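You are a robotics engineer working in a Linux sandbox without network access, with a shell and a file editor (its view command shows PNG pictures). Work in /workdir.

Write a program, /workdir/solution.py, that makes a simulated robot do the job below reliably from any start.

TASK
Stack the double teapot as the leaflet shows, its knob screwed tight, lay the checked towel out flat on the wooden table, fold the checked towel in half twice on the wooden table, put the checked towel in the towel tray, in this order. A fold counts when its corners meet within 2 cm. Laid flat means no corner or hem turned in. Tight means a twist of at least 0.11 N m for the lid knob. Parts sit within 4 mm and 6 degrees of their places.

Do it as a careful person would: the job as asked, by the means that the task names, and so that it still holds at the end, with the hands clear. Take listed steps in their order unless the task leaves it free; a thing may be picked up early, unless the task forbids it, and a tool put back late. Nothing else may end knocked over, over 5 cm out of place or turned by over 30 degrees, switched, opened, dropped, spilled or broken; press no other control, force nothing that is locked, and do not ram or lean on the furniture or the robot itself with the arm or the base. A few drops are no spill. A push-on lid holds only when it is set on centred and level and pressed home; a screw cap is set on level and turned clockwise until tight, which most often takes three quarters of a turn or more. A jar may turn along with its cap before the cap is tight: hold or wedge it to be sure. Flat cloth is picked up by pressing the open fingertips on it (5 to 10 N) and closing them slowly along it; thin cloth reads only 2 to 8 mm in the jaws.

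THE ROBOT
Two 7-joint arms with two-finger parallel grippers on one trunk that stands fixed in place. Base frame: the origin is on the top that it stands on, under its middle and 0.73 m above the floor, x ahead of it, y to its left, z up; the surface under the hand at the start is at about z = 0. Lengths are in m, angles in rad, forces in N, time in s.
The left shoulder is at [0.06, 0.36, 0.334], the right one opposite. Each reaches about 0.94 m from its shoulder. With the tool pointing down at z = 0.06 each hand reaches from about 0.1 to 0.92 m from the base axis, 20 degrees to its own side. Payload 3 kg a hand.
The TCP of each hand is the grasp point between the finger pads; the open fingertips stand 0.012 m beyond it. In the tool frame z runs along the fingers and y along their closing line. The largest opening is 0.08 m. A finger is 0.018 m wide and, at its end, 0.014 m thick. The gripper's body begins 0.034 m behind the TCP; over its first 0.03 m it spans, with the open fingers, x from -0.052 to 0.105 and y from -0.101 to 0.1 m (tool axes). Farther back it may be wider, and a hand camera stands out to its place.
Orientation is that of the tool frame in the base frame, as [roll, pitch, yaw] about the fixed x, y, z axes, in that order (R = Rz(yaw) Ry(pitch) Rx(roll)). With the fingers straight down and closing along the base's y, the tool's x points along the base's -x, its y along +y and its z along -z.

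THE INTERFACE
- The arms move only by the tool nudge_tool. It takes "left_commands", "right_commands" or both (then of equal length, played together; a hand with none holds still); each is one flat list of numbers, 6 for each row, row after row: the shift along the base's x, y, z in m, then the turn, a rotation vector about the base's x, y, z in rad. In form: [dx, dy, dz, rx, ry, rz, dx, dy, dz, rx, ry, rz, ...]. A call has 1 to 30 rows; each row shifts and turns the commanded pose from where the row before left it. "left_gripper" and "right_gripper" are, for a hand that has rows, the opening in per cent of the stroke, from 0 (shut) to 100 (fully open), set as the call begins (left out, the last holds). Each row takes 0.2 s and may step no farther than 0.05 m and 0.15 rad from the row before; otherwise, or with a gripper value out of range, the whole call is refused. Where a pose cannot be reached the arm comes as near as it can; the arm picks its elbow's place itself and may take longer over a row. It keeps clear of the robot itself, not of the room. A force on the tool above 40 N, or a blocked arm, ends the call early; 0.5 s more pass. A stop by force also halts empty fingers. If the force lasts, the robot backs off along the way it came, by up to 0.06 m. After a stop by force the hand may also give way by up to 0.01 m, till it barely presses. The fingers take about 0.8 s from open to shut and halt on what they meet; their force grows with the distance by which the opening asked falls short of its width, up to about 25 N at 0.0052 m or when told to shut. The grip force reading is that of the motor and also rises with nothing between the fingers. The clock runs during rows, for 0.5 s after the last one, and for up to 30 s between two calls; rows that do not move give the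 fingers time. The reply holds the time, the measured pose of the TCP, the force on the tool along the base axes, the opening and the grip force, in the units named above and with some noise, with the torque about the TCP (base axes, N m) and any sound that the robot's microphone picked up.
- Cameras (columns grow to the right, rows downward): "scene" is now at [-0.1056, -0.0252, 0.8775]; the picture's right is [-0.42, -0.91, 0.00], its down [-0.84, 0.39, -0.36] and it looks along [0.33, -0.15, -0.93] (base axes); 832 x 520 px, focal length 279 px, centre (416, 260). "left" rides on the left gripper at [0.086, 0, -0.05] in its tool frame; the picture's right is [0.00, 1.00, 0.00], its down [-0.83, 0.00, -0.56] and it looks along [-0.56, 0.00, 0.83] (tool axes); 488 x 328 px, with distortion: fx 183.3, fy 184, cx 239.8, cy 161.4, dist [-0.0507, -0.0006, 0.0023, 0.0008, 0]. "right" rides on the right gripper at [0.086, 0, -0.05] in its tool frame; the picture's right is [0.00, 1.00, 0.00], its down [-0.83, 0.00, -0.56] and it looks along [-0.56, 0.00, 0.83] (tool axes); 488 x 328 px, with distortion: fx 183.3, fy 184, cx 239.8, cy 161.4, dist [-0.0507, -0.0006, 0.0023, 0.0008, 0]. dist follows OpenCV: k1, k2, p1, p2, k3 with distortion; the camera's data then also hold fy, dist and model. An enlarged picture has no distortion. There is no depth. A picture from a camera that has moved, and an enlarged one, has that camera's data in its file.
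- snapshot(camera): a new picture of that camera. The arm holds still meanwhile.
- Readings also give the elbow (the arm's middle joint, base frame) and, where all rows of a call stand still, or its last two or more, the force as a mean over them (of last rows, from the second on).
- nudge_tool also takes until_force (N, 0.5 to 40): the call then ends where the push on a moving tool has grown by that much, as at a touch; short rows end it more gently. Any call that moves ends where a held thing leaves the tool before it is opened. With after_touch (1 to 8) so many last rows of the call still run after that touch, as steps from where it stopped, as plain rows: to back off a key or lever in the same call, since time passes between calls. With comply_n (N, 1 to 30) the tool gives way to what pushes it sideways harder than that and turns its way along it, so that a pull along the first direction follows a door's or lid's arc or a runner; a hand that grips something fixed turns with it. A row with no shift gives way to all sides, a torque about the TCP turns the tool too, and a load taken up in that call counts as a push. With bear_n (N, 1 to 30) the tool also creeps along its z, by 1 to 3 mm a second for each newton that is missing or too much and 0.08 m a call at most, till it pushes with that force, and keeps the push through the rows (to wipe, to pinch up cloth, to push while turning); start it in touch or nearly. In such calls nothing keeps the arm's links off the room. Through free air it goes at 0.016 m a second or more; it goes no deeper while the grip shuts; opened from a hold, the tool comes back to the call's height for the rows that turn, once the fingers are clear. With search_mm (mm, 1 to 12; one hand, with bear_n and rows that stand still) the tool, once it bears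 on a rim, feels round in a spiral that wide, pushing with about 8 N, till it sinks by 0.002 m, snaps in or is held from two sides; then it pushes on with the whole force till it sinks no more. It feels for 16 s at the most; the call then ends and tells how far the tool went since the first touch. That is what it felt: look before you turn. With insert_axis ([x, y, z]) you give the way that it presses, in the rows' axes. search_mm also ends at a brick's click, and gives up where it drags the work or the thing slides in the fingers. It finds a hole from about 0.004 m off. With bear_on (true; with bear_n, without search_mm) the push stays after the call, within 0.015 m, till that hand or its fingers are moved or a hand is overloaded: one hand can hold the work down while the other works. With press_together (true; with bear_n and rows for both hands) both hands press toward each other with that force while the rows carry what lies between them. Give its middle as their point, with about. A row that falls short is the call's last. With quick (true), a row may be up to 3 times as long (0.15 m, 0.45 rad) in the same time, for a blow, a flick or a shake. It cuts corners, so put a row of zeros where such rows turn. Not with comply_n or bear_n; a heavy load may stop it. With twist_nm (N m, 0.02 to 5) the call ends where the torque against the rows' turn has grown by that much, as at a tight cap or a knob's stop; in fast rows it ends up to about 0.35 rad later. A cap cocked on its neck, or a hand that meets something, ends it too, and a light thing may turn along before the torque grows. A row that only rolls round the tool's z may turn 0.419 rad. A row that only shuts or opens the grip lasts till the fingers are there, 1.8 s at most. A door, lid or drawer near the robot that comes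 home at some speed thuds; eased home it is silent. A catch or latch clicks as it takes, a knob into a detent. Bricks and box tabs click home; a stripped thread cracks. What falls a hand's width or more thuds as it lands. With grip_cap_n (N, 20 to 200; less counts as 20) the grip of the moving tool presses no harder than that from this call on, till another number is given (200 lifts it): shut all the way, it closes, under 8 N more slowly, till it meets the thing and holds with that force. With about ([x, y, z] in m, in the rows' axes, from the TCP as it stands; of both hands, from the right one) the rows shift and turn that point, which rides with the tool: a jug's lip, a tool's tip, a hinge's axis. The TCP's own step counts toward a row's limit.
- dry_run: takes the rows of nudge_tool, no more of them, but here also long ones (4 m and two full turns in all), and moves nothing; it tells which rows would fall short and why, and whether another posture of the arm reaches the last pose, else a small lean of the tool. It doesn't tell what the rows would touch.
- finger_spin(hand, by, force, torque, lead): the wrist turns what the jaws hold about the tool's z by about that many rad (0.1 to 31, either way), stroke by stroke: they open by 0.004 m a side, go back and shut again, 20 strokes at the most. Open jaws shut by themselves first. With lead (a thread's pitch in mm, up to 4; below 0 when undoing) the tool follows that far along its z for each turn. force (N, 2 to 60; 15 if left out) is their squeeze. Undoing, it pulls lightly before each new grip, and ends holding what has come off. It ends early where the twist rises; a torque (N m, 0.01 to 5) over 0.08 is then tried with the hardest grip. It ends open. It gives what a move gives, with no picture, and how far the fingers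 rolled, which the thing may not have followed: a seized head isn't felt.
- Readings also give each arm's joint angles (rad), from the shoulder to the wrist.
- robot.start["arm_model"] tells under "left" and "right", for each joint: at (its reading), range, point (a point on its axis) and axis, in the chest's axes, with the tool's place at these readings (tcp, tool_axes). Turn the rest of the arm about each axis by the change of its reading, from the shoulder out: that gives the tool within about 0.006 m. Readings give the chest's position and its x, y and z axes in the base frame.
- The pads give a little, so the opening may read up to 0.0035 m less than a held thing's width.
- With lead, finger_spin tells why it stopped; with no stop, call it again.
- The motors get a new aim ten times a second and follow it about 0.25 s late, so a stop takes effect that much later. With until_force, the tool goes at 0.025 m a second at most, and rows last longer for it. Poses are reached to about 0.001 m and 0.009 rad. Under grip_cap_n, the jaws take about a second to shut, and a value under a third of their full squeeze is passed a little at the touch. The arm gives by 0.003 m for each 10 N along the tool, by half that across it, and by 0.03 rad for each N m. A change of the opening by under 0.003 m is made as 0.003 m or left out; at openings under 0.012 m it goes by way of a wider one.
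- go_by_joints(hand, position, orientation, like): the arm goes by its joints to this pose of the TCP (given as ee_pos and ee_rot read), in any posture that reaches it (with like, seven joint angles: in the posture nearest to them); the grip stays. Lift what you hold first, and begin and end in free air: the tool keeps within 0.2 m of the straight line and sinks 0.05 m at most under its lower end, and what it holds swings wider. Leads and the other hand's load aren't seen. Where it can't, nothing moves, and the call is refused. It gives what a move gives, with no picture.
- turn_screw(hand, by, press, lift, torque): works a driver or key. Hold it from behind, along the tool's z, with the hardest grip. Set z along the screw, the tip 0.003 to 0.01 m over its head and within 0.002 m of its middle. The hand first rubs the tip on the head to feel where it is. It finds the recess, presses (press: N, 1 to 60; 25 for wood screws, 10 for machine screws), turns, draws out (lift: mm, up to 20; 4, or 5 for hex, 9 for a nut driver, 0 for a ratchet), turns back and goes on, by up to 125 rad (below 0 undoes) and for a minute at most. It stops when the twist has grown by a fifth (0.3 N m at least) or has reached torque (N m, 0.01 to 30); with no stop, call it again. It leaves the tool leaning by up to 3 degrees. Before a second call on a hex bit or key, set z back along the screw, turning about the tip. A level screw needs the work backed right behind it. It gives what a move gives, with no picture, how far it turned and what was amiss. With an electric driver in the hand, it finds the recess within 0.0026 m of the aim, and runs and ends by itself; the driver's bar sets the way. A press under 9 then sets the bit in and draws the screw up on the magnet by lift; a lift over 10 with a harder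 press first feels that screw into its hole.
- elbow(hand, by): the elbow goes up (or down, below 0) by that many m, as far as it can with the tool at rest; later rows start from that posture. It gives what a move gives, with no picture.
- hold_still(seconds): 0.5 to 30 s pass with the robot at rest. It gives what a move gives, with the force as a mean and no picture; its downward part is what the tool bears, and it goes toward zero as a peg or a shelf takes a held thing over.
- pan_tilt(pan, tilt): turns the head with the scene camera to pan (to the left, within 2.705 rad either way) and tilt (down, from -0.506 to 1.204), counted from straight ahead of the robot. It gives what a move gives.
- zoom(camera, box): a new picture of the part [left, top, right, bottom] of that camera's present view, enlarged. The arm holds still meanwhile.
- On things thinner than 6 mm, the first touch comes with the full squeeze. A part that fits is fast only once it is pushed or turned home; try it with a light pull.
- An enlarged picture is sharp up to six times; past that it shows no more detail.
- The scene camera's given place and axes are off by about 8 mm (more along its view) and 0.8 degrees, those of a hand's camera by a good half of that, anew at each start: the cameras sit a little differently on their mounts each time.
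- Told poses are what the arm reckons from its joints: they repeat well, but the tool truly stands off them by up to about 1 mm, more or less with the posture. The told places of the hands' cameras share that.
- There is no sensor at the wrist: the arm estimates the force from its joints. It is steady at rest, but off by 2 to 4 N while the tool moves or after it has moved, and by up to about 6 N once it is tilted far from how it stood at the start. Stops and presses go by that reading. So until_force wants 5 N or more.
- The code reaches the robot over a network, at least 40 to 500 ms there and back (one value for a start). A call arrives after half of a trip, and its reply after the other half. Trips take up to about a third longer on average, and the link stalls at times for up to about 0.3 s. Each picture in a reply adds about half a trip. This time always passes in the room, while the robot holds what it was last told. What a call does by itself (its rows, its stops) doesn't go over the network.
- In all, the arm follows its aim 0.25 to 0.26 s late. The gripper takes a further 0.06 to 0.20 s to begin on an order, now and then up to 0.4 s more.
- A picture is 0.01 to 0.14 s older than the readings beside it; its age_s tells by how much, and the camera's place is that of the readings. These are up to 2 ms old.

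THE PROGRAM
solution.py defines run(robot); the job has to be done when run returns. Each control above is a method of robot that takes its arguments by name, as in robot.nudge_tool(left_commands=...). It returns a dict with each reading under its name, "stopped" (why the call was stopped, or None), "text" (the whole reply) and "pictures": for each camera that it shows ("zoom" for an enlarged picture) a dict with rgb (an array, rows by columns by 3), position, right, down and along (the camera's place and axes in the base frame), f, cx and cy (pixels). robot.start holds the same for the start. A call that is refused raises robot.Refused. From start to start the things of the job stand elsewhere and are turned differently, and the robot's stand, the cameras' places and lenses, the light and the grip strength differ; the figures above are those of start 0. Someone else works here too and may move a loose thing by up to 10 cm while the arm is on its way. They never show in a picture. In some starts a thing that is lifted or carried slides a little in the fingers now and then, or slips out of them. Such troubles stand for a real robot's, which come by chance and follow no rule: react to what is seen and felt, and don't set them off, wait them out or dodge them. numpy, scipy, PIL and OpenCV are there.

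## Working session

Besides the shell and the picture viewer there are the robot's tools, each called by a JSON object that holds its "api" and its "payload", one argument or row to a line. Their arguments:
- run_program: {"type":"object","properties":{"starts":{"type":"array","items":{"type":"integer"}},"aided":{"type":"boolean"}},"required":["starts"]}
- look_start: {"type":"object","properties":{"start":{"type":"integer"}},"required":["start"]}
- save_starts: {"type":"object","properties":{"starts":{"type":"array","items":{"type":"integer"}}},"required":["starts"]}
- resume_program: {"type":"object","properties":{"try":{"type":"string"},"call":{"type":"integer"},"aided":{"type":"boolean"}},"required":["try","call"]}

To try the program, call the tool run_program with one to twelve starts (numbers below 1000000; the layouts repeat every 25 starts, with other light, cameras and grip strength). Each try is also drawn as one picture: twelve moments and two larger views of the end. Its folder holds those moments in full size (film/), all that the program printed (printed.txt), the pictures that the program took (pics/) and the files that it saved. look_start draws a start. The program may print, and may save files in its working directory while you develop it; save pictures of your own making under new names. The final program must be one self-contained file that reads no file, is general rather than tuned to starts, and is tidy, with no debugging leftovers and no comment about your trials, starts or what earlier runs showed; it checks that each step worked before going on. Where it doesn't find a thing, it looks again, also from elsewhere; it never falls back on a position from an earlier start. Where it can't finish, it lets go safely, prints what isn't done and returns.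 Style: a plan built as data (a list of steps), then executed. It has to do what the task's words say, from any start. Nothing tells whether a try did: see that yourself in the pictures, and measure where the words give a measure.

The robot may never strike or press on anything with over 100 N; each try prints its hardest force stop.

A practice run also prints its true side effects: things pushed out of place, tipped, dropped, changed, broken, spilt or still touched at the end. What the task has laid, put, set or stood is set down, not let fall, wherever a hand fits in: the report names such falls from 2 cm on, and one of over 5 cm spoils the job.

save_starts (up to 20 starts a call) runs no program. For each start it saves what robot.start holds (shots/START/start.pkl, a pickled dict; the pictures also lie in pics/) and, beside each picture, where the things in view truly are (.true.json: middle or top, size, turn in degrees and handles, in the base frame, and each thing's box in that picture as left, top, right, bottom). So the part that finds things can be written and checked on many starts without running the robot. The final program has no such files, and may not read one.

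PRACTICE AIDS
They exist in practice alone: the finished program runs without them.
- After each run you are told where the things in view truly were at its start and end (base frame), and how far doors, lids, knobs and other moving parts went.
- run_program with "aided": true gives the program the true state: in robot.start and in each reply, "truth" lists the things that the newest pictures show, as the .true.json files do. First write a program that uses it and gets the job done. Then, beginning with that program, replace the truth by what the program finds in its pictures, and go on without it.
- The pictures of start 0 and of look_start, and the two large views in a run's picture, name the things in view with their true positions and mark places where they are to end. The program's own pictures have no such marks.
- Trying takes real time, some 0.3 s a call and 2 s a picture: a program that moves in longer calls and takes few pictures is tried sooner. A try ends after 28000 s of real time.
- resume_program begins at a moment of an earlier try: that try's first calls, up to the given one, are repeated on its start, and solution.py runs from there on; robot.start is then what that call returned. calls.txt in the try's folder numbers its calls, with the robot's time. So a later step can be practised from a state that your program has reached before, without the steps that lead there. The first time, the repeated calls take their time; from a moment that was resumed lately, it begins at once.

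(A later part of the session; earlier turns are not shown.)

View /workdir/pics/m0.png

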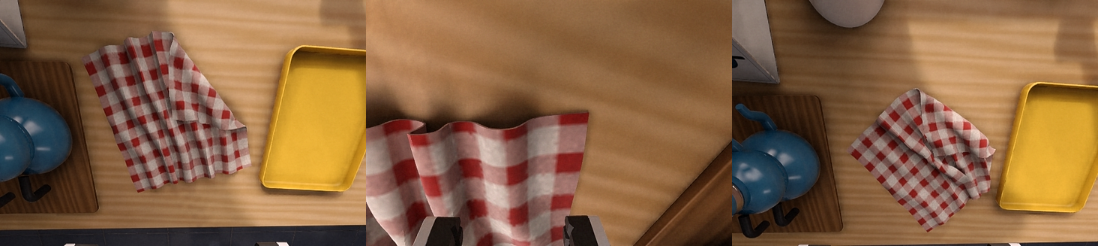

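```bash
cd /workdir && ls src && wc -l src/*.py && cat mk && cat s3
```

```text
a_geom.py
b_arm.py
c_view.py
d_shapes.py
e_fit.py
f_table.py
g_scene.py
h_survey.py
i_grasp.py
j_teapot.py
k_outline.py
l_cloth.py
m_towel.py
z_plan.py
   112 src/a_geom.py
   162 src/b_arm.py
   159 src/c_view.py
    90 src/d_shapes.py
   177 src/e_fit.py
    70 src/f_table.py
    87 src/g_scene.py
   176 src/h_survey.py
   197 src/i_grasp.py
   155 src/j_teapot.py
   150 src/k_outline.py
   201 src/l_cloth.py
   316 src/m_towel.py
    64 src/z_plan.py
  2116 total
#!/bin/bash
# mk [extras...]: build solution.py from src (plus development files)
cd /workdir; cat src/[a-z]_*.py "$@" > solution.py; python -m py_compile solution.py
#!/usr/bin/env python
# s3 RUN: one compact block per start
import sys,glob,re
for d in sorted(glob.glob('/workdir/runs/%s_start*'%sys.argv[1]),key=lambda d:int(d.split('start')[1])):
    out=[]; last=None
    for l in open(d+'/log.txt'):
        l=l.strip(); m=None
        if 'TROUBLE' in l: m='\n   !'+re.sub(r'^\d+ TROUBLE ','',l)[:130]+'\n   '
        elif 'survey' in l or 'Error' in l or 'Traceback' in l: m=l[:100]
        elif 'meet' in l or 'at its end' in l: m='<'+re.search(r'call \d+',l).group(0)+(' meet>' if 'meet' in l else ' limit>')
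        elif ' TRAY ' in l: m='TRAY '+l.split('TRAY ')[1].split()[0]
        elif ' F2 ' in l: m='F2:'+l.split(' F2 ')[1].split()[0]
        elif ' F1 ' in l: m='F1'+''.join(l.split(' F1 ')[1].split()[:2])+'w'+'/'.join(re.search(r'\[(\d+) +\d+ +(\d+)',l).groups()) if not any(o.startswith('F1') for o in out[-3:]) else None
        elif re.search(r' e[+-]\d',l): m=l.split()[-1]
        elif ' open ' in l: m='open'+l.split(' open ')[1].split()[0]
        if m and m!=last: out.append(m)
        last=m or last
    print(d.split('start')[1],' '.join(out[:int(sys.argv[2]) if len(sys.argv)>2 else 22]).replace('\n    \n','\n'))
```

```bash
cd /workdir && cat src/m_towel.py src/l_cloth.py src/z_plan.py
```

```text
# ---------------------------------------------------------------- the towel

HEM_INSETS = 0.016, 0.024
WING = 0.071
Form = namedtuple("Form", "name width depth slack bluntness")
SPREAD = Form("lying flat", SHORT, LONG, 0.016, 0.016)
HALVED = Form("neatly folded once", SHORT / 2, LONG + 0.004, 0.032, 0.03)
QUARTERED = Form("neatly folded twice", 0.15, 0.2, 0.04, 0.03)


def lane_ends(scene):
    """How far along the table the free lane between the tray and the teapot begins and ends."""
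    along = scene.table.along
    last = scene.things[KETTLE].p @ along - KETTLE.radius
    return last - 0.41 if scene.tray is None else (carry(scene.tray, TRAY_RIM) @ along).max(), last


def lane(scene):
    first, last = lane_ends(scene)
    return min((first + last - 0.011) / 2, last - 0.216)


def in_lane(scene, back, height):
    """The point of the lane that is so far back from the table's edge."""
    return lane(scene) * scene.table.along + (scene.table.edge - back) * scene.table.out + UP * height


def look_at_towel(scene, reach=0.25):
    scene.outline = see_towel(scene, reach)
    return scene.outline.quadrangle(scene.table.along)


def lies(scene, form):
    """Whether the towel, as last seen, has this form."""
    corners = scene.outline.quadrangle(scene.table.along)
    sides, wanted = sides_of(corners), np.array([form.width, form.depth] * 2)
    errors = sides / np.clip(np.median(sides / wanted), 0.99, 1.03) - wanted
    return (-form.slack < errors.min() and errors.max() < 2 * form.slack
            and scene.outline.misfit(corners) < 0.03 and max(map(scene.outline.blunt, corners)) < form.bluntness)


def expect(scene, form):
    """The corners of the towel, which an earlier step should have given this form."""
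    if scene.outline is None:
        look_at_towel(scene)
    if not lies(scene, form):
        raise Undone("the towel is not " + form.name)
    return scene.outline.quadrangle(scene.table.along)


def confirm(scene, form):
    corners = look_at_towel(scene, 0.07 + form.depth * 0.45)
    if not lies(scene, form):
        raise Trouble("the towel is not " + form.name)
    return corners


def hem_axes(ends, side):
    """At the hem's left (0) or right (1) corner: the direction out along the hem, and that into the towel."""
    return level(ends[side] - ends[1 - side]), np.cross(level(ends[1] - ends[0]), UP)


def hem_grip(scene, side, ends, points, askew=(0, 15, -15, 30, 45)):
    """A grip across the hem near one of its corners, or None if that side's hand cannot work there."""
    outward, inward = hem_axes(ends, side)
    options = (grip_at(ends[side] + 0.015 * inward - HEM_INSETS[side] * outward, turned(rad(angle) * (1 - 2 * side)) @ outward, rad(lean))
               for angle in askew for lean in (0, 8)[:side + 1])
    return next((grip for grip in options if workable(scene, scene.arms[side], grip, points)), None)


def shift_hem(scene, ends, points):
    """Swings the hem by its left corner and draws it along, till both hands can take it; gives the corners' new places."""
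    outward, inward = hem_axes(ends, 0)
    presses = [grip_at(ends[0] + 0.045 * inward - 0.03 * outward, camera) for camera in (outward, -outward)]
    for angle, pull in sorted(itertools.product(rad(np.arange(-20, 81, 5)), np.arange(0, 0.16, 0.02)), key=lambda move: 0.3 * abs(move[0]) + move[1]):
        def moved(pose, length):
            return Pose(ends[1] + (pose.p + length * outward - ends[1]) @ turned(angle).T, turned(angle) @ pose.R)

        places = [moved(Pose(ends, np.eye(3)), pull - spare).p for spare in (0, 0.02)]
        if places[0][0] @ scene.table.out < scene.table.edge - 0.015 and all(
                hem_grip(scene, side, place, points, (0, 15)) for place in places for side in (0, 1)):
            for press in presses:
                path = [press, moved(press, 0), moved(press, pull)]
                if all(workable(scene, scene.right, pose, points) for pose in path):
                    slide(scene, path)
                    return places[0]
    raise Trouble("the towel's hem is out of reach")


def take_hem(scene):
    """Takes a short side of the towel by its corners."""
    table, outline, points = scene.table, scene.outline, scene.obstacles()
    hems = [outline.quadrangle(table.along)[[3, 2]]] if outline.area > 0.9 * LONG * SHORT else []
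    hems += sorted(outline.hems(), key=lambda ends: (ends[1] - ends[0]) @ table.out)
    hems = [ends for ends in hems if level(ends[1] - ends[0]) @ (table.along - table.out) > 0.4]
    if not hems:
        raise Trouble("no short side of the towel lies open")
    ends = hems[0]
    for _ in range(4):
        grips = [hem_grip(scene, side, ends, points) for side in (0, 1)]
        if None not in grips:
            approach(scene, dict(zip(scene.arms, grips)))
            return pinch(scene, dict(zip(scene.arms, grips)))
        ends = shift_hem(scene, ends, points)
        look_at_towel(scene)
        ends = np.array([scene.outline.corner_near(end) for end in ends])
    raise Trouble("the towel's hem is out of reach")


def lay_flat(scene):
    """Hangs the towel from a short side, lays it out toward the table's edge and pats down what the fingers have creased."""
    table, arms = scene.table, scene.arms
    if scene.towel is None:
        scene.towel = in_lane(scene, 0.2, 0)
    look_at_towel(scene)
    if lies(scene, SPREAD):
        return
    take_hem(scene)
    hold = Hold(scene, arms, slack=0.002)
    halfway = unit(hold.way + table.out)
    aside = (HEM_INSETS[0] - HEM_INSETS[1]) / 2 * table.along
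    hold.move((in_lane(scene, 0.13, 0.2) + aside, halfway), (in_lane(scene, 0.06, 0.41) + aside, table.out, 10), speed=0.15)
    end = in_lane(scene, 0.063, 0.019) + aside
    last = [(at_height(end - 0.005 * table.out, 0.05), table.out, -15), (end, table.out, -15)]
    hold.drape(*(touch_down(end, table.out, LONG - 0.015, drag, lean) + last for drag in (0.015, 0, -0.015) for lean in (35, 45, 55, 65)), speed=0.12)
    stage(scene, "laid")
    let_lie(scene, arms, PINCH, table.out)
    stage(scene, "let")
    smooth(scene, hold, [(at_height(end + ahead * table.out, TIPS + height), table.out) for ahead, height in ((0, 0.035), (0.005, 0.003), (0.025, 0.003))], 0)
    scene.towel = in_lane(scene, 0.22, 0)
    confirm(scene, SPREAD)


def square_up(scene):
    """Stretches the flat towel along the diagonal that hanging shortens, so that its corners will meet in the fold."""
    corners = expect(scene, SPREAD)
    way = level(corners[2] - corners[0])
    stretch = np.clip(0.02 + (norm(corners[3] - corners[1]) - norm(corners[2] - corners[0])) / 2, 0, 0.03)
    grips = {scene.left: grip_at(corners[0] + 0.075 * way, way), scene.right: grip_at(corners[2] - 0.075 * way, -way)}
    approach(scene, grips, 0)
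    for arm, grip in grips.items():
        press_on(arm, grip)
    with contextlib.suppress(Trouble):
        scene.rig.play({arm: [np.r_[side * way * stretch / 12 - UP * 0.0001, 0, 0, 0]] * 6 for arm, side in zip(scene.arms, (-1, 1))})
    lift(scene, scene.arms)
    confirm(scene, SPREAD)


def crease_end(scene, hem, other):
    """Where to pinch the towel's long middle line, just inside one of its short hems."""
    inward = level(other.mean(0) - hem.mean(0))
    across = np.cross(inward, UP)
    middle = scene.outline.flanks(hem.mean(0) + 0.045 * inward, inward).mean(0) + 0.001 * across
    return scene.outline.flanks(middle, across)[0] + 0.017 * inward


def fold_once(scene):
    """Lifts the flat towel at two points of its long middle line and lays it down doubled, its crease toward the tray."""
    table, arms, corners = scene.table, scene.arms, expect(scene, SPREAD)
    near, far = crease_end(scene, corners[:2], corners[2:]), crease_end(scene, corners[2:], corners[:2])
    axis = level(far - near)
    grips = {scene.right: grip_at(far, -axis), scene.left: grip_at(near, axis)}
    approach(scene, grips)
    pinch(scene, grips)
    hold = Hold(scene, arms, np.cross(UP, axis))
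    hold.move((at_height(hold.middle + 0.03 * table.out, 0.17), hold.way), speed=0.1)
    stage(scene, "doubled")

    def stops(angle, back, lean):
        way = turned(rad(angle)) @ -table.along
        end = in_lane(scene, back + norm(far - near) / 2, 0.018) + (0.05 + 0.001 * abs(angle)) * way
        return touch_down(end, way, SHORT / 2, 0.04, lean) + [(end - back * way + up * UP, way, 20) for back, up in ((0.03, 0.027), (0.02, 0), (0, 0))]

    end, way, lean = hold.drape(*(stops(*choice) for choice in itertools.product((0, 10, -10, 20), (0.04, 0.015), (20, 30, 40))))[-1]
    persist(scene.rig.play, {arm: [np.r_[UP * 0.002, 0, 0, 0]] * 4 for arm in arms}, gap=0.04)
    scene.rig.follow(hold.paths([(end + 0.05 * UP, way, lean), (end + 0.1 * UP, way, lean)]), speed=0.12)
    scene.towel = in_lane(scene, 0.21, 0)
    confirm(scene, HALVED)


def jut_out(scene, form, layers):
    """Slides the folded towel till its far side is just over the table's edge; gives that side's right and left end."""
    table, out, corners = scene.table, scene.table.out, expect(scene, form)
    for _ in range(5):
        middle, outward = corners.mean(0), level(corners[2] + corners[3] - corners[0] - corners[1])
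        far = scene.outline.flanks(middle, np.cross(UP, outward))[0]
        ready = far @ out < table.edge and angle_between(outward, out) < rad(5)
        aside = np.clip(far @ table.along - lane(scene), -0.02, 0.02) * table.along
        goal = Pose(in_lane(scene, -OVERHANG if ready else 0.03, 0) + aside, swing(outward, out))
        lead = 0.11 if ready or far @ out < goal.p @ out else form.depth - 0.09
        press = grip_at(far - lead * outward, np.cross(outward, UP))
        slide(scene, [press, compose(goal, shifted(press, -far))], STROKE, layers)
        scene.towel = expected = carry(goal, middle - far)
        corners = look_at_towel(scene, 0.07 + form.depth * 0.45)
        if ready and norm(corners.mean(0) - expected) < 0.02:
            return scene.outline.flanks(goal.p - 0.04 * out, out) + 0.04 * out
    raise Trouble("the towel does not lie at the table's edge")


def fold_twice(scene):
    """Takes the doubled towel's far end at the table's edge and lays it over on the near end."""
    arm, out, along = scene.right, scene.table.out, scene.table.along
    ends = jut_out(scene, HALVED, 2)
    tips = take_overhang(scene, ends[0] - WING * along, 2)
    tow(arm, *((at_height(tips - back * out, height), out, lean)
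               for back, height, lean in ((-0.005, 0.08, 30), (-0.005, 0.2, 10), (0.06, 0.165, 0), (0.12, 0.125, -4))))
    stage(scene, "half")
    corner = corner_in_view(scene, tips + WING * along - 0.24 * out, along - out)
    seen(scene, corner, WING * along)
    end = at_height(corner + 0.042 * out - (WING - 0.006) * along, 0.014)
    tow(arm, (end + 0.042 * out + 0.046 * UP, out, -8))
    tow(arm, (end + 0.012 * out + 0.016 * UP, out, -8), (end, out, -8), speed=0.04)
    stage(scene, "end")
    let_fall_forward(scene, -out)
    scene.towel = at_height(end + 0.08 * out, 0)
    confirm(scene, QUARTERED)


def look_at_tray(scene, along=0.12, out=0.03):
    table = scene.table
    expected = in_lane(scene, 0.2, 0) - 0.31 * table.along if scene.tray is None else scene.tray.p
    park_left(scene)
    go_over(scene, expected + along * table.along + out * table.out, 0.42)
    return look_at_patch(scene, expected, 0.26, 0.26)


def find_the_tray(scene):
    """Measures the tray's place from above."""
    for along, out in ((0.12, 0.03), (0.2, 0.06), (0.2, -0.08)):
        tray = find_tray([look_at_tray(scene, along, out)])
        if tray is not None:
            scene.tray = tray
            return
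    raise Trouble("the tray is not in view")


def way_into_tray(scene):
    """The stops by which the right hand can lay the hanging packet lengthwise in the tray."""
    axis = scene.tray.R[:, 1] * np.sign(scene.tray.R[:, 1] @ scene.table.out)
    for aside, ahead in itertools.product((-0.005, 0.008, 0.02, 0.03), (0, -0.015, 0.015)):
        end = at_height(scene.tray.p + (0.07 + ahead) * axis + aside * np.cross(axis, UP), 0)
        stops = [(end - back * axis + height * UP, axis, lean)
                 for back, height, lean in ((0.175, 0.235, 10), (0.175, 0.195, 15), (0.14, 0.145, 20), (0.03, 0.05, 25), (0, 0.02, 25))]
        if scene.rig.allows({scene.right: [towing(*stop) for stop in stops]}):
            return stops
    raise Trouble("the arm has no room over the tray")


def turn_about(scene):
    """Turns the folded towel's hems to the table's edge, with one fingertip pinning its corners together."""
    arm, corners = scene.right, expect(scene, QUARTERED)
    middle, outward = corners.mean(0), level(corners[2] + corners[3] - corners[0] - corners[1])
    pin = corners[1] + 0.02 * (outward + np.cross(UP, outward))
    toward, goal, paths = level(middle - pin), in_lane(scene, 0.15, 0), []
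    for side in (1, -1):
        press = grip_at(pin + STROKE / 2 * toward, side * np.cross(toward, UP))
        angle = rad(187) + wrap(scene.table.facing - bearing(outward))
        paths.append([compose(Pose(middle + u * (goal - middle), turned(u * angle)), shifted(press, -middle)) for u in np.linspace(0, 1, 7)])
    slide(scene, min(paths, key=lambda path: max(abs(arm.roll(pose)) for pose in path)), STROKE, 4)
    scene.towel = goal
    confirm(scene, QUARTERED)


def beyond_tray(scene, points):
    """How far the farthest of the points is outside the tray's rim."""
    return (np.abs(carry(inverse(scene.tray), points)[..., :2]) - TRAY_HALF).max()


def check_in_tray(scene):
    if beyond_tray(scene, scene.outline.points) > 0.025:
        raise Trouble("the towel is not wholly in the tray")


def put_in_tray(scene):
    """Takes the folded towel by all its hems, close to the corners, and lays it in the tray."""
    arm, out = scene.right, scene.table.out
    find_the_tray(scene)
    look_at_towel(scene, 0.16)
    if beyond_tray(scene, scene.outline.middle) < 0.02:
        return check_in_tray(scene)
    ends = jut_out(scene, QUARTERED, 4)
    tips = take_overhang(scene, ends[1] + 0.06 * unit(ends[0] - ends[1]), 4)
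    tow(arm, (at_height(tips - 0.02 * out, 0.1), out, 25), (at_height(tips - 0.08 * out, 0.235), out, 10))
    stage(scene, "hung")
    stops = way_into_tray(scene)
    tow(arm, stops[0])
    tow(arm, *stops[1:], speed=0.05)
    stage(scene, "in")
    let_fall_forward(scene, stops[-1][1])
    stage(scene, "put")
    scene.towel = scene.tray.p
    scene.outline = Outline(scene.table, look_at_tray(scene), scene.tray.p, 0.2)
    stage(scene, "free")
    check_in_tray(scene)


def chosen(*a):
    pass


def seen(scene, corner, beyond):
    pass


def stage(scene, label):
    pass


def peek(arm):
    pass


def note(grips):
    pass


# ---------------------------------------------------------------- handling cloth

TIPS, PINCH = 0.012, 0.05
CLOTH_GAP = 0.0012
OVERHANG, EDGE_LEAN = 0.025, 34


def grip_at(point, camera, lean=0.0):
    """The hand with its fingertips on a point of the table, its camera on the given side and its fingers leaning that way."""
    pointing = leaning(camera, lean)
    return Pose(at_height(point, 0.002 + 0.008 * np.sin(lean)) - TIPS * pointing, tool_rot(bearing(camera), pointing))


def workable(scene, arm, grip, points):
    poses = [grip, within_reach(arm, shifted(grip, UP * 0.05))]
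    return arm.reaches(grip) and scene.headroom(grip, PINCH)[0] > -0.004 and all(scene.room(arm, pose, PINCH, points) > 0.008 for pose in poses)


def persist(action, *arguments, **options):
    """Repeats a move that a jolt of force on the cloth has cut short."""
    for _ in range(2):
        try:
            return action(*arguments, **options)
        except Trouble:
            continue
    return action(*arguments, **options)


def approach(scene, grips, gap=PINCH):
    """Brings the hands over their grips, and checks that the towel still lies there as it was seen."""
    above = {arm: within_reach(arm, shifted(grip, UP * 0.05)) for arm, grip in grips.items()}
    if scene.left in grips:
        give_way(scene)
        scene.travel(scene.left, drawn_in(scene.left, above[scene.left]), gap=gap)
    for arm in sorted(grips, key=lambda arm: arm is scene.left):
        scene.travel(arm, above[arm], gap=gap)
    if not scene.outline.still_lies(scene.right, grips[scene.right].p):
        raise Trouble("the towel is no longer where it was")
    scene.rig.follow({arm: [shifted(grip, UP * 0.025)] for arm, grip in grips.items()})


def press_on(arm, grip, layers=1):
    """Lowers the fingertips till they bear on the cloth."""
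    def lower(force):
        drop = arm.pose.p[2] - grip.p[2] + 0.007
        arm.nudge(-UP * drop, int(drop / 0.003) + 1, until_force=force)

    for force in (5, 6, 7, 8, 10):
        persist(lower, force)
        if arm.pose.p[2] < grip.p[2] + 0.002 + 0.002 * layers:
            return
    raise Trouble("the fingers met something above the towel")


def pinch(scene, grips):
    """Presses the open fingertips on the cloth, closes them all at once and checks that each hand has some; a hand that missed presses harder."""
    empty = sorted(grips, key=lambda arm: arm is scene.left)
    for depth in (0.001, 0.0017, 0.0024, 0.003):
        for arm in empty:
            if arm.gap < CLOTH_GAP:
                arm.set_gap(PINCH)
            press_on(arm, grips[arm])
            for share in (1, 1, 0.7, 0.4):
                with contextlib.suppress(Trouble):
                    arm.nudge(-UP * depth * share)
                    break
        note(grips)
        persist(scene.rig.play, {arm: [np.r_[-UP * 0.0004, 0, 0, 0]] + [np.zeros(6)] * 4 for arm in empty}, gap=0)
        scene.rig.play({arm: [np.r_[UP * 0.006, 0, 0, 0]] * 2 for arm in empty})
        empty = [arm for arm in empty if arm.gap < CLOTH_GAP]
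        if not empty:
            break
    check_held(grips)


def towing(tips, way, lean):
    """The hand with its fingertips at a point, its camera to the right of the way and its fingers trailing by some degrees."""
    pointing = leaning(-way, rad(lean))
    return Pose(tips - TIPS * pointing, tool_rot(bearing(way) - np.pi / 2, pointing))


def tow(arm, *stops, speed=0.08):
    arm.go(*(towing(*stop) for stop in stops), speed=speed)
    check_held([arm])


def take_overhang(scene, point, layers):
    """Takes a side that juts out over the table's edge by its faces: one finger goes under it and tips it up against the other."""
    table, arm, top = scene.table, scene.right, 0.003 + 0.0015 * layers

    def hand(beyond, height, gap):
        shut = towing(at_height(table.at_edge(point, beyond), height), table.out, EDGE_LEAN)
        return shifted(shut, -shut.R[:, 1] * np.sign(shut.R[:, 1] @ table.out) * gap / 2)

    approach(scene, {arm: hand(0.048, top - 0.03, STROKE)}, STROKE)
    arm.go(hand(0.048, top - 0.04, STROKE), hand(0.012, top - 0.04, STROKE), speed=0.06)
    stage(scene, "at edge %d" % layers)
    for beyond, height, gap in ((0.012, top - 0.024, 0.062), (0.008, top - 0.01, 0.044), (0, top, 0.028), (-0.002, top, 0.014), (-0.002, top, 0)):
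        persist(arm.go, hand(beyond, height, gap), speed=0.06, gap=gap)
        stage(scene, "closing")
    arm.nudge(UP * 0.004, 1, rest=2)
    check_held([arm])
    stage(scene, "held %d" % layers)
    return at_height(table.at_edge(point, -0.002), 0)


def let_fall_forward(scene, way):
    """Opens the right hand's front finger, so that the held end lies down, and lifts the hand."""
    persist(scene.right.nudge, 0.024 * way + 0.004 * UP, 3, rest=1, gap=PINCH)
    lift(scene, [scene.right])


def check_held(arms):
    if not all(CLOTH_GAP <= arm.gap < 0.02 for arm in arms):
        raise Trouble("the towel is not between the fingers")


def lift(scene, arms, **options):
    scene.rig.follow({arm: [within_reach(arm, shifted(arm.pose, UP * 0.05))] for arm in arms}, speed=0.1, **options)


def let_lie(scene, arms, gap, way=0 * UP):
    """Opens the fingers and lifts them off the cloth; with a way, only the finger on that side moves."""
    shifts = {arm: arm.pose.R[:, 1] * np.sign(arm.pose.R[:, 1] @ way) * gap / 2 for arm in arms}
    persist(scene.rig.play, {arm: [np.r_[shift / 3, 0, 0, 0]] * 3 + [np.zeros(6)] for arm, shift in shifts.items()}, gap=gap)
    lift(scene, arms)


def put_down(scene):
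    """Lays down whatever the fingers still have of the towel, so that it trails behind them."""
    table, arms = scene.table, [arm for arm in scene.arms if arm.load is None and CLOTH_GAP <= arm.gap < 0.014]
    if arms:
        run = max(min(min(table.edge - 0.05 - arm.pose.p @ table.out, arm.pose.p[2] - 0.04) for arm in arms), 0)
        goals = {arm: Pose(at_height(arm.pose.p + run * table.out, min(arm.pose.p[2], 0.04)), swing(arm.pose.R[:, 1], level(arm.pose.R[:, 1])) @ arm.pose.R)
                 for arm in arms}
        scene.rig.follow({arm: [within_reach(arm, goal)] for arm, goal in goals.items()}, speed=0.1)
        let_lie(scene, arms, PINCH)


def slide(scene, path, gap=PINCH, layers=2):
    """Slides the cloth along a path under the right hand's fingertips."""
    arm = scene.right
    approach(scene, {arm: path[0]}, gap)
    press_on(arm, path[0], layers)
    height = arm.pose.p[2] - 0.0005
    for goal in path[1:]:
        persist(arm.go, Pose(at_height(goal.p, height), goal.R), speed=0.05)
    lift(scene, [arm])


def smooth(scene, hold, stops, gap):
    """Strokes over the cloth with shut fingers, from the first stop on; at the last one they spread to the gap."""
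    scene.rig.follow(hold.paths(stops[:1]), gap=0)
    persist(scene.rig.follow, hold.paths(stops[1:]), speed=0.05)
    if gap:
        persist(scene.rig.play, {arm: [np.zeros(6)] for arm in hold.hands}, gap=gap)
    lift(scene, hold.hands, gap=max(gap, PINCH))


class Hold:
    """The hands that hold the towel, moved as one; way is the level direction in which they will lay it down."""

    def __init__(self, scene, arms, way=None, slack=0.0):
        self.rig, self.middle = scene.rig, np.mean([arm.pose.p for arm in arms], axis=0)
        self.way = np.cross(UP, level(arms[1].pose.p - arms[0].pose.p)) if way is None else way
        frame = inverse(self.frame(self.middle, self.way, 0))
        self.hands = {arm: compose(frame, shifted(arm.pose, slack / 2 * unit(self.middle - arm.pose.p))) for arm in arms}

    @staticmethod
    def frame(middle, way, lean):
        return Pose(middle, turned(bearing(way)) @ turn([0, rad(lean), 0]))

    def poses(self, middle, way, lean=0):
        """The hands' poses; with a lean, in degrees, their fingers trail behind."""
        return {arm: compose(self.frame(middle, way, lean), own) for arm, own in self.hands.items()}

    def reaches(self, *stop):
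        return all(arm.reaches(pose) for arm, pose in self.poses(*stop).items())

    def paths(self, stops):
        return {arm: [self.poses(*stop)[arm] for stop in stops] for arm in self.hands}

    def move(self, *stops, speed=0.12):
        self.rig.follow(self.paths(stops), speed=speed)
        check_held(self.hands)

    def drape(self, *choices, speed=0.08):
        """Lays the hanging cloth out along the first list of stops that the arms can follow, and gives that list."""
        for stops in choices:
            if self.reaches(*stops[0]) and self.rig.allows(self.paths(stops)):
                self.move(stops[0])
                self.move(*stops[1:3], speed=speed)
                self.move(*stops[3:], speed=0.04)
                return stops
        raise Trouble("the arms have no room to lay the towel out")


def touch_down(end, way, length, drag, lean):
    """Two stops from which hanging cloth touches down and is dragged so that its lower end trails."""
    top = at_height(end - (length + drag) * way, length + 0.02)
    return [(top, way, lean), (top + (drag + 0.03) * way - 0.05 * UP, way, lean)]
# ---------------------------------------------------------------- the plan

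Step = namedtuple("Step", "name action arguments tries")
PLAN = [
    Step("find the things", survey, (), 3),
    Step("move parts that would be hard to reach", clear_the_way, (), 4),
    Step("set the teapot on the kettle", stack, (TEAPOT,), 5),
    Step("put the strainer in the teapot", stack, (STRAINER,), 5),
    Step("put the lid on the strainer", stack, (LID,), 5),
    Step("put the collar on the stud", stack, (COLLAR,), 5),
    Step("put the knob on the stud", stack, (KNOB,), 5),
    Step("screw the knob tight", screw_knob, (), 2),
    Step("find the tray", find_the_tray, (), 2),
    Step("lay the towel out flat", lay_flat, (), 6),
    Step("pull the towel square", square_up, (), 3),
    Step("fold the towel once", fold_once, (), 6),
    Step("fold the towel again", fold_twice, (), 6),
    Step("turn the folded towel about", turn_about, (), 3),
    Step("put the towel in the tray", put_in_tray, (), 4),
]


def back_off(scene):
    """Draws the hands up from whatever went wrong; empty fingers open first."""
    for arm in (scene.right, scene.left):
        if arm.pose.p[2] < 0.3:
            if not holds(arm):
                arm.set_gap(min(arm.gap + 0.015, STROKE))
            arm.go(within_reach(arm, shifted(arm.pose, -0.04 * arm.pose.R[:, 2])), speed=0.1)


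def trouble_with(scene, name, action, *arguments):
    """Runs an action; gives what went wrong, or None."""
    try:
        action(scene, *arguments)
    except (Trouble, scene.rig.robot.Refused) as trouble:
        print("%s: %s" % (name, trouble))
        return trouble
    return None


def carry_out(scene, plan):
    """Works through the steps, repeating those that fail or come undone; gives the steps that are left."""
    index, failures = 0, [0] * len(plan)
    while index < len(plan) and failures[index] < plan[index].tries:
        step = plan[index]
        trouble = trouble_with(scene, step.name, step.action, *step.arguments)
        if trouble is None:
            index += 1
        elif isinstance(trouble, Undone):
            index -= 1
        else:
            failures[index] += 1
            scene.outline = None
            for remedy in (put_down, back_off):
                trouble_with(scene, "backing off", remedy)
    return plan[index:]


def run(robot):
    scene = Scene(robot)
    left = carry_out(scene, PLAN)
    trouble_with(scene, "letting go", let_go)
    print("Not done: " + "; ".join(step.name for step in left) if left else "The job is done.")
```

```bash
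cd /workdir && : > dev/x_e.py; ./mx dev/x_w.py dev/x_whole.py && wc -l solution.py && cat dev/x_whole.py
```

```text
2307 solution.py
LOOSE=False; HANG=0
_stage1=stage
def stage(sc,label):
    if label not in ('end','free'): return
    _stage1(sc,label)
    if label=='free' and 'checked towel' in _TR: C=truth(); log('  TRAY',spread(C),ts(C-C[2]*[1,1,0]),_TR['checked towel']['top_z'],'c%d'%_N[0])
def _surveyed(r,sc):
    json.dump([sc.right.mount.tolist(),sc.right.wood.tolist()],open('mount.json','w'))
    bad=[k.name+_err(k,p) for k,p in sc.things.items() if _NAMES[k.name] in _TR and norm(carry(p,k.centre)-_TR[_NAMES[k.name]]['centre'])>0.012]
    if bad: log('  survey',*bad)
_trouble_with2=trouble_with; _T=[0]
class Stop(Exception): pass
def trouble_with(scene,name,action,*a):
    t=_trouble_with2(scene,name,action,*a)
    if t is None and name=='find the things': _surveyed(None,scene)
    if t is not None and ('towel' in name):
        _T[0]+=1
        if _T[0]>5: raise Stop
    return t
_run=run
def run(robot):
    try: _run(robot)
    except Stop: pass
```

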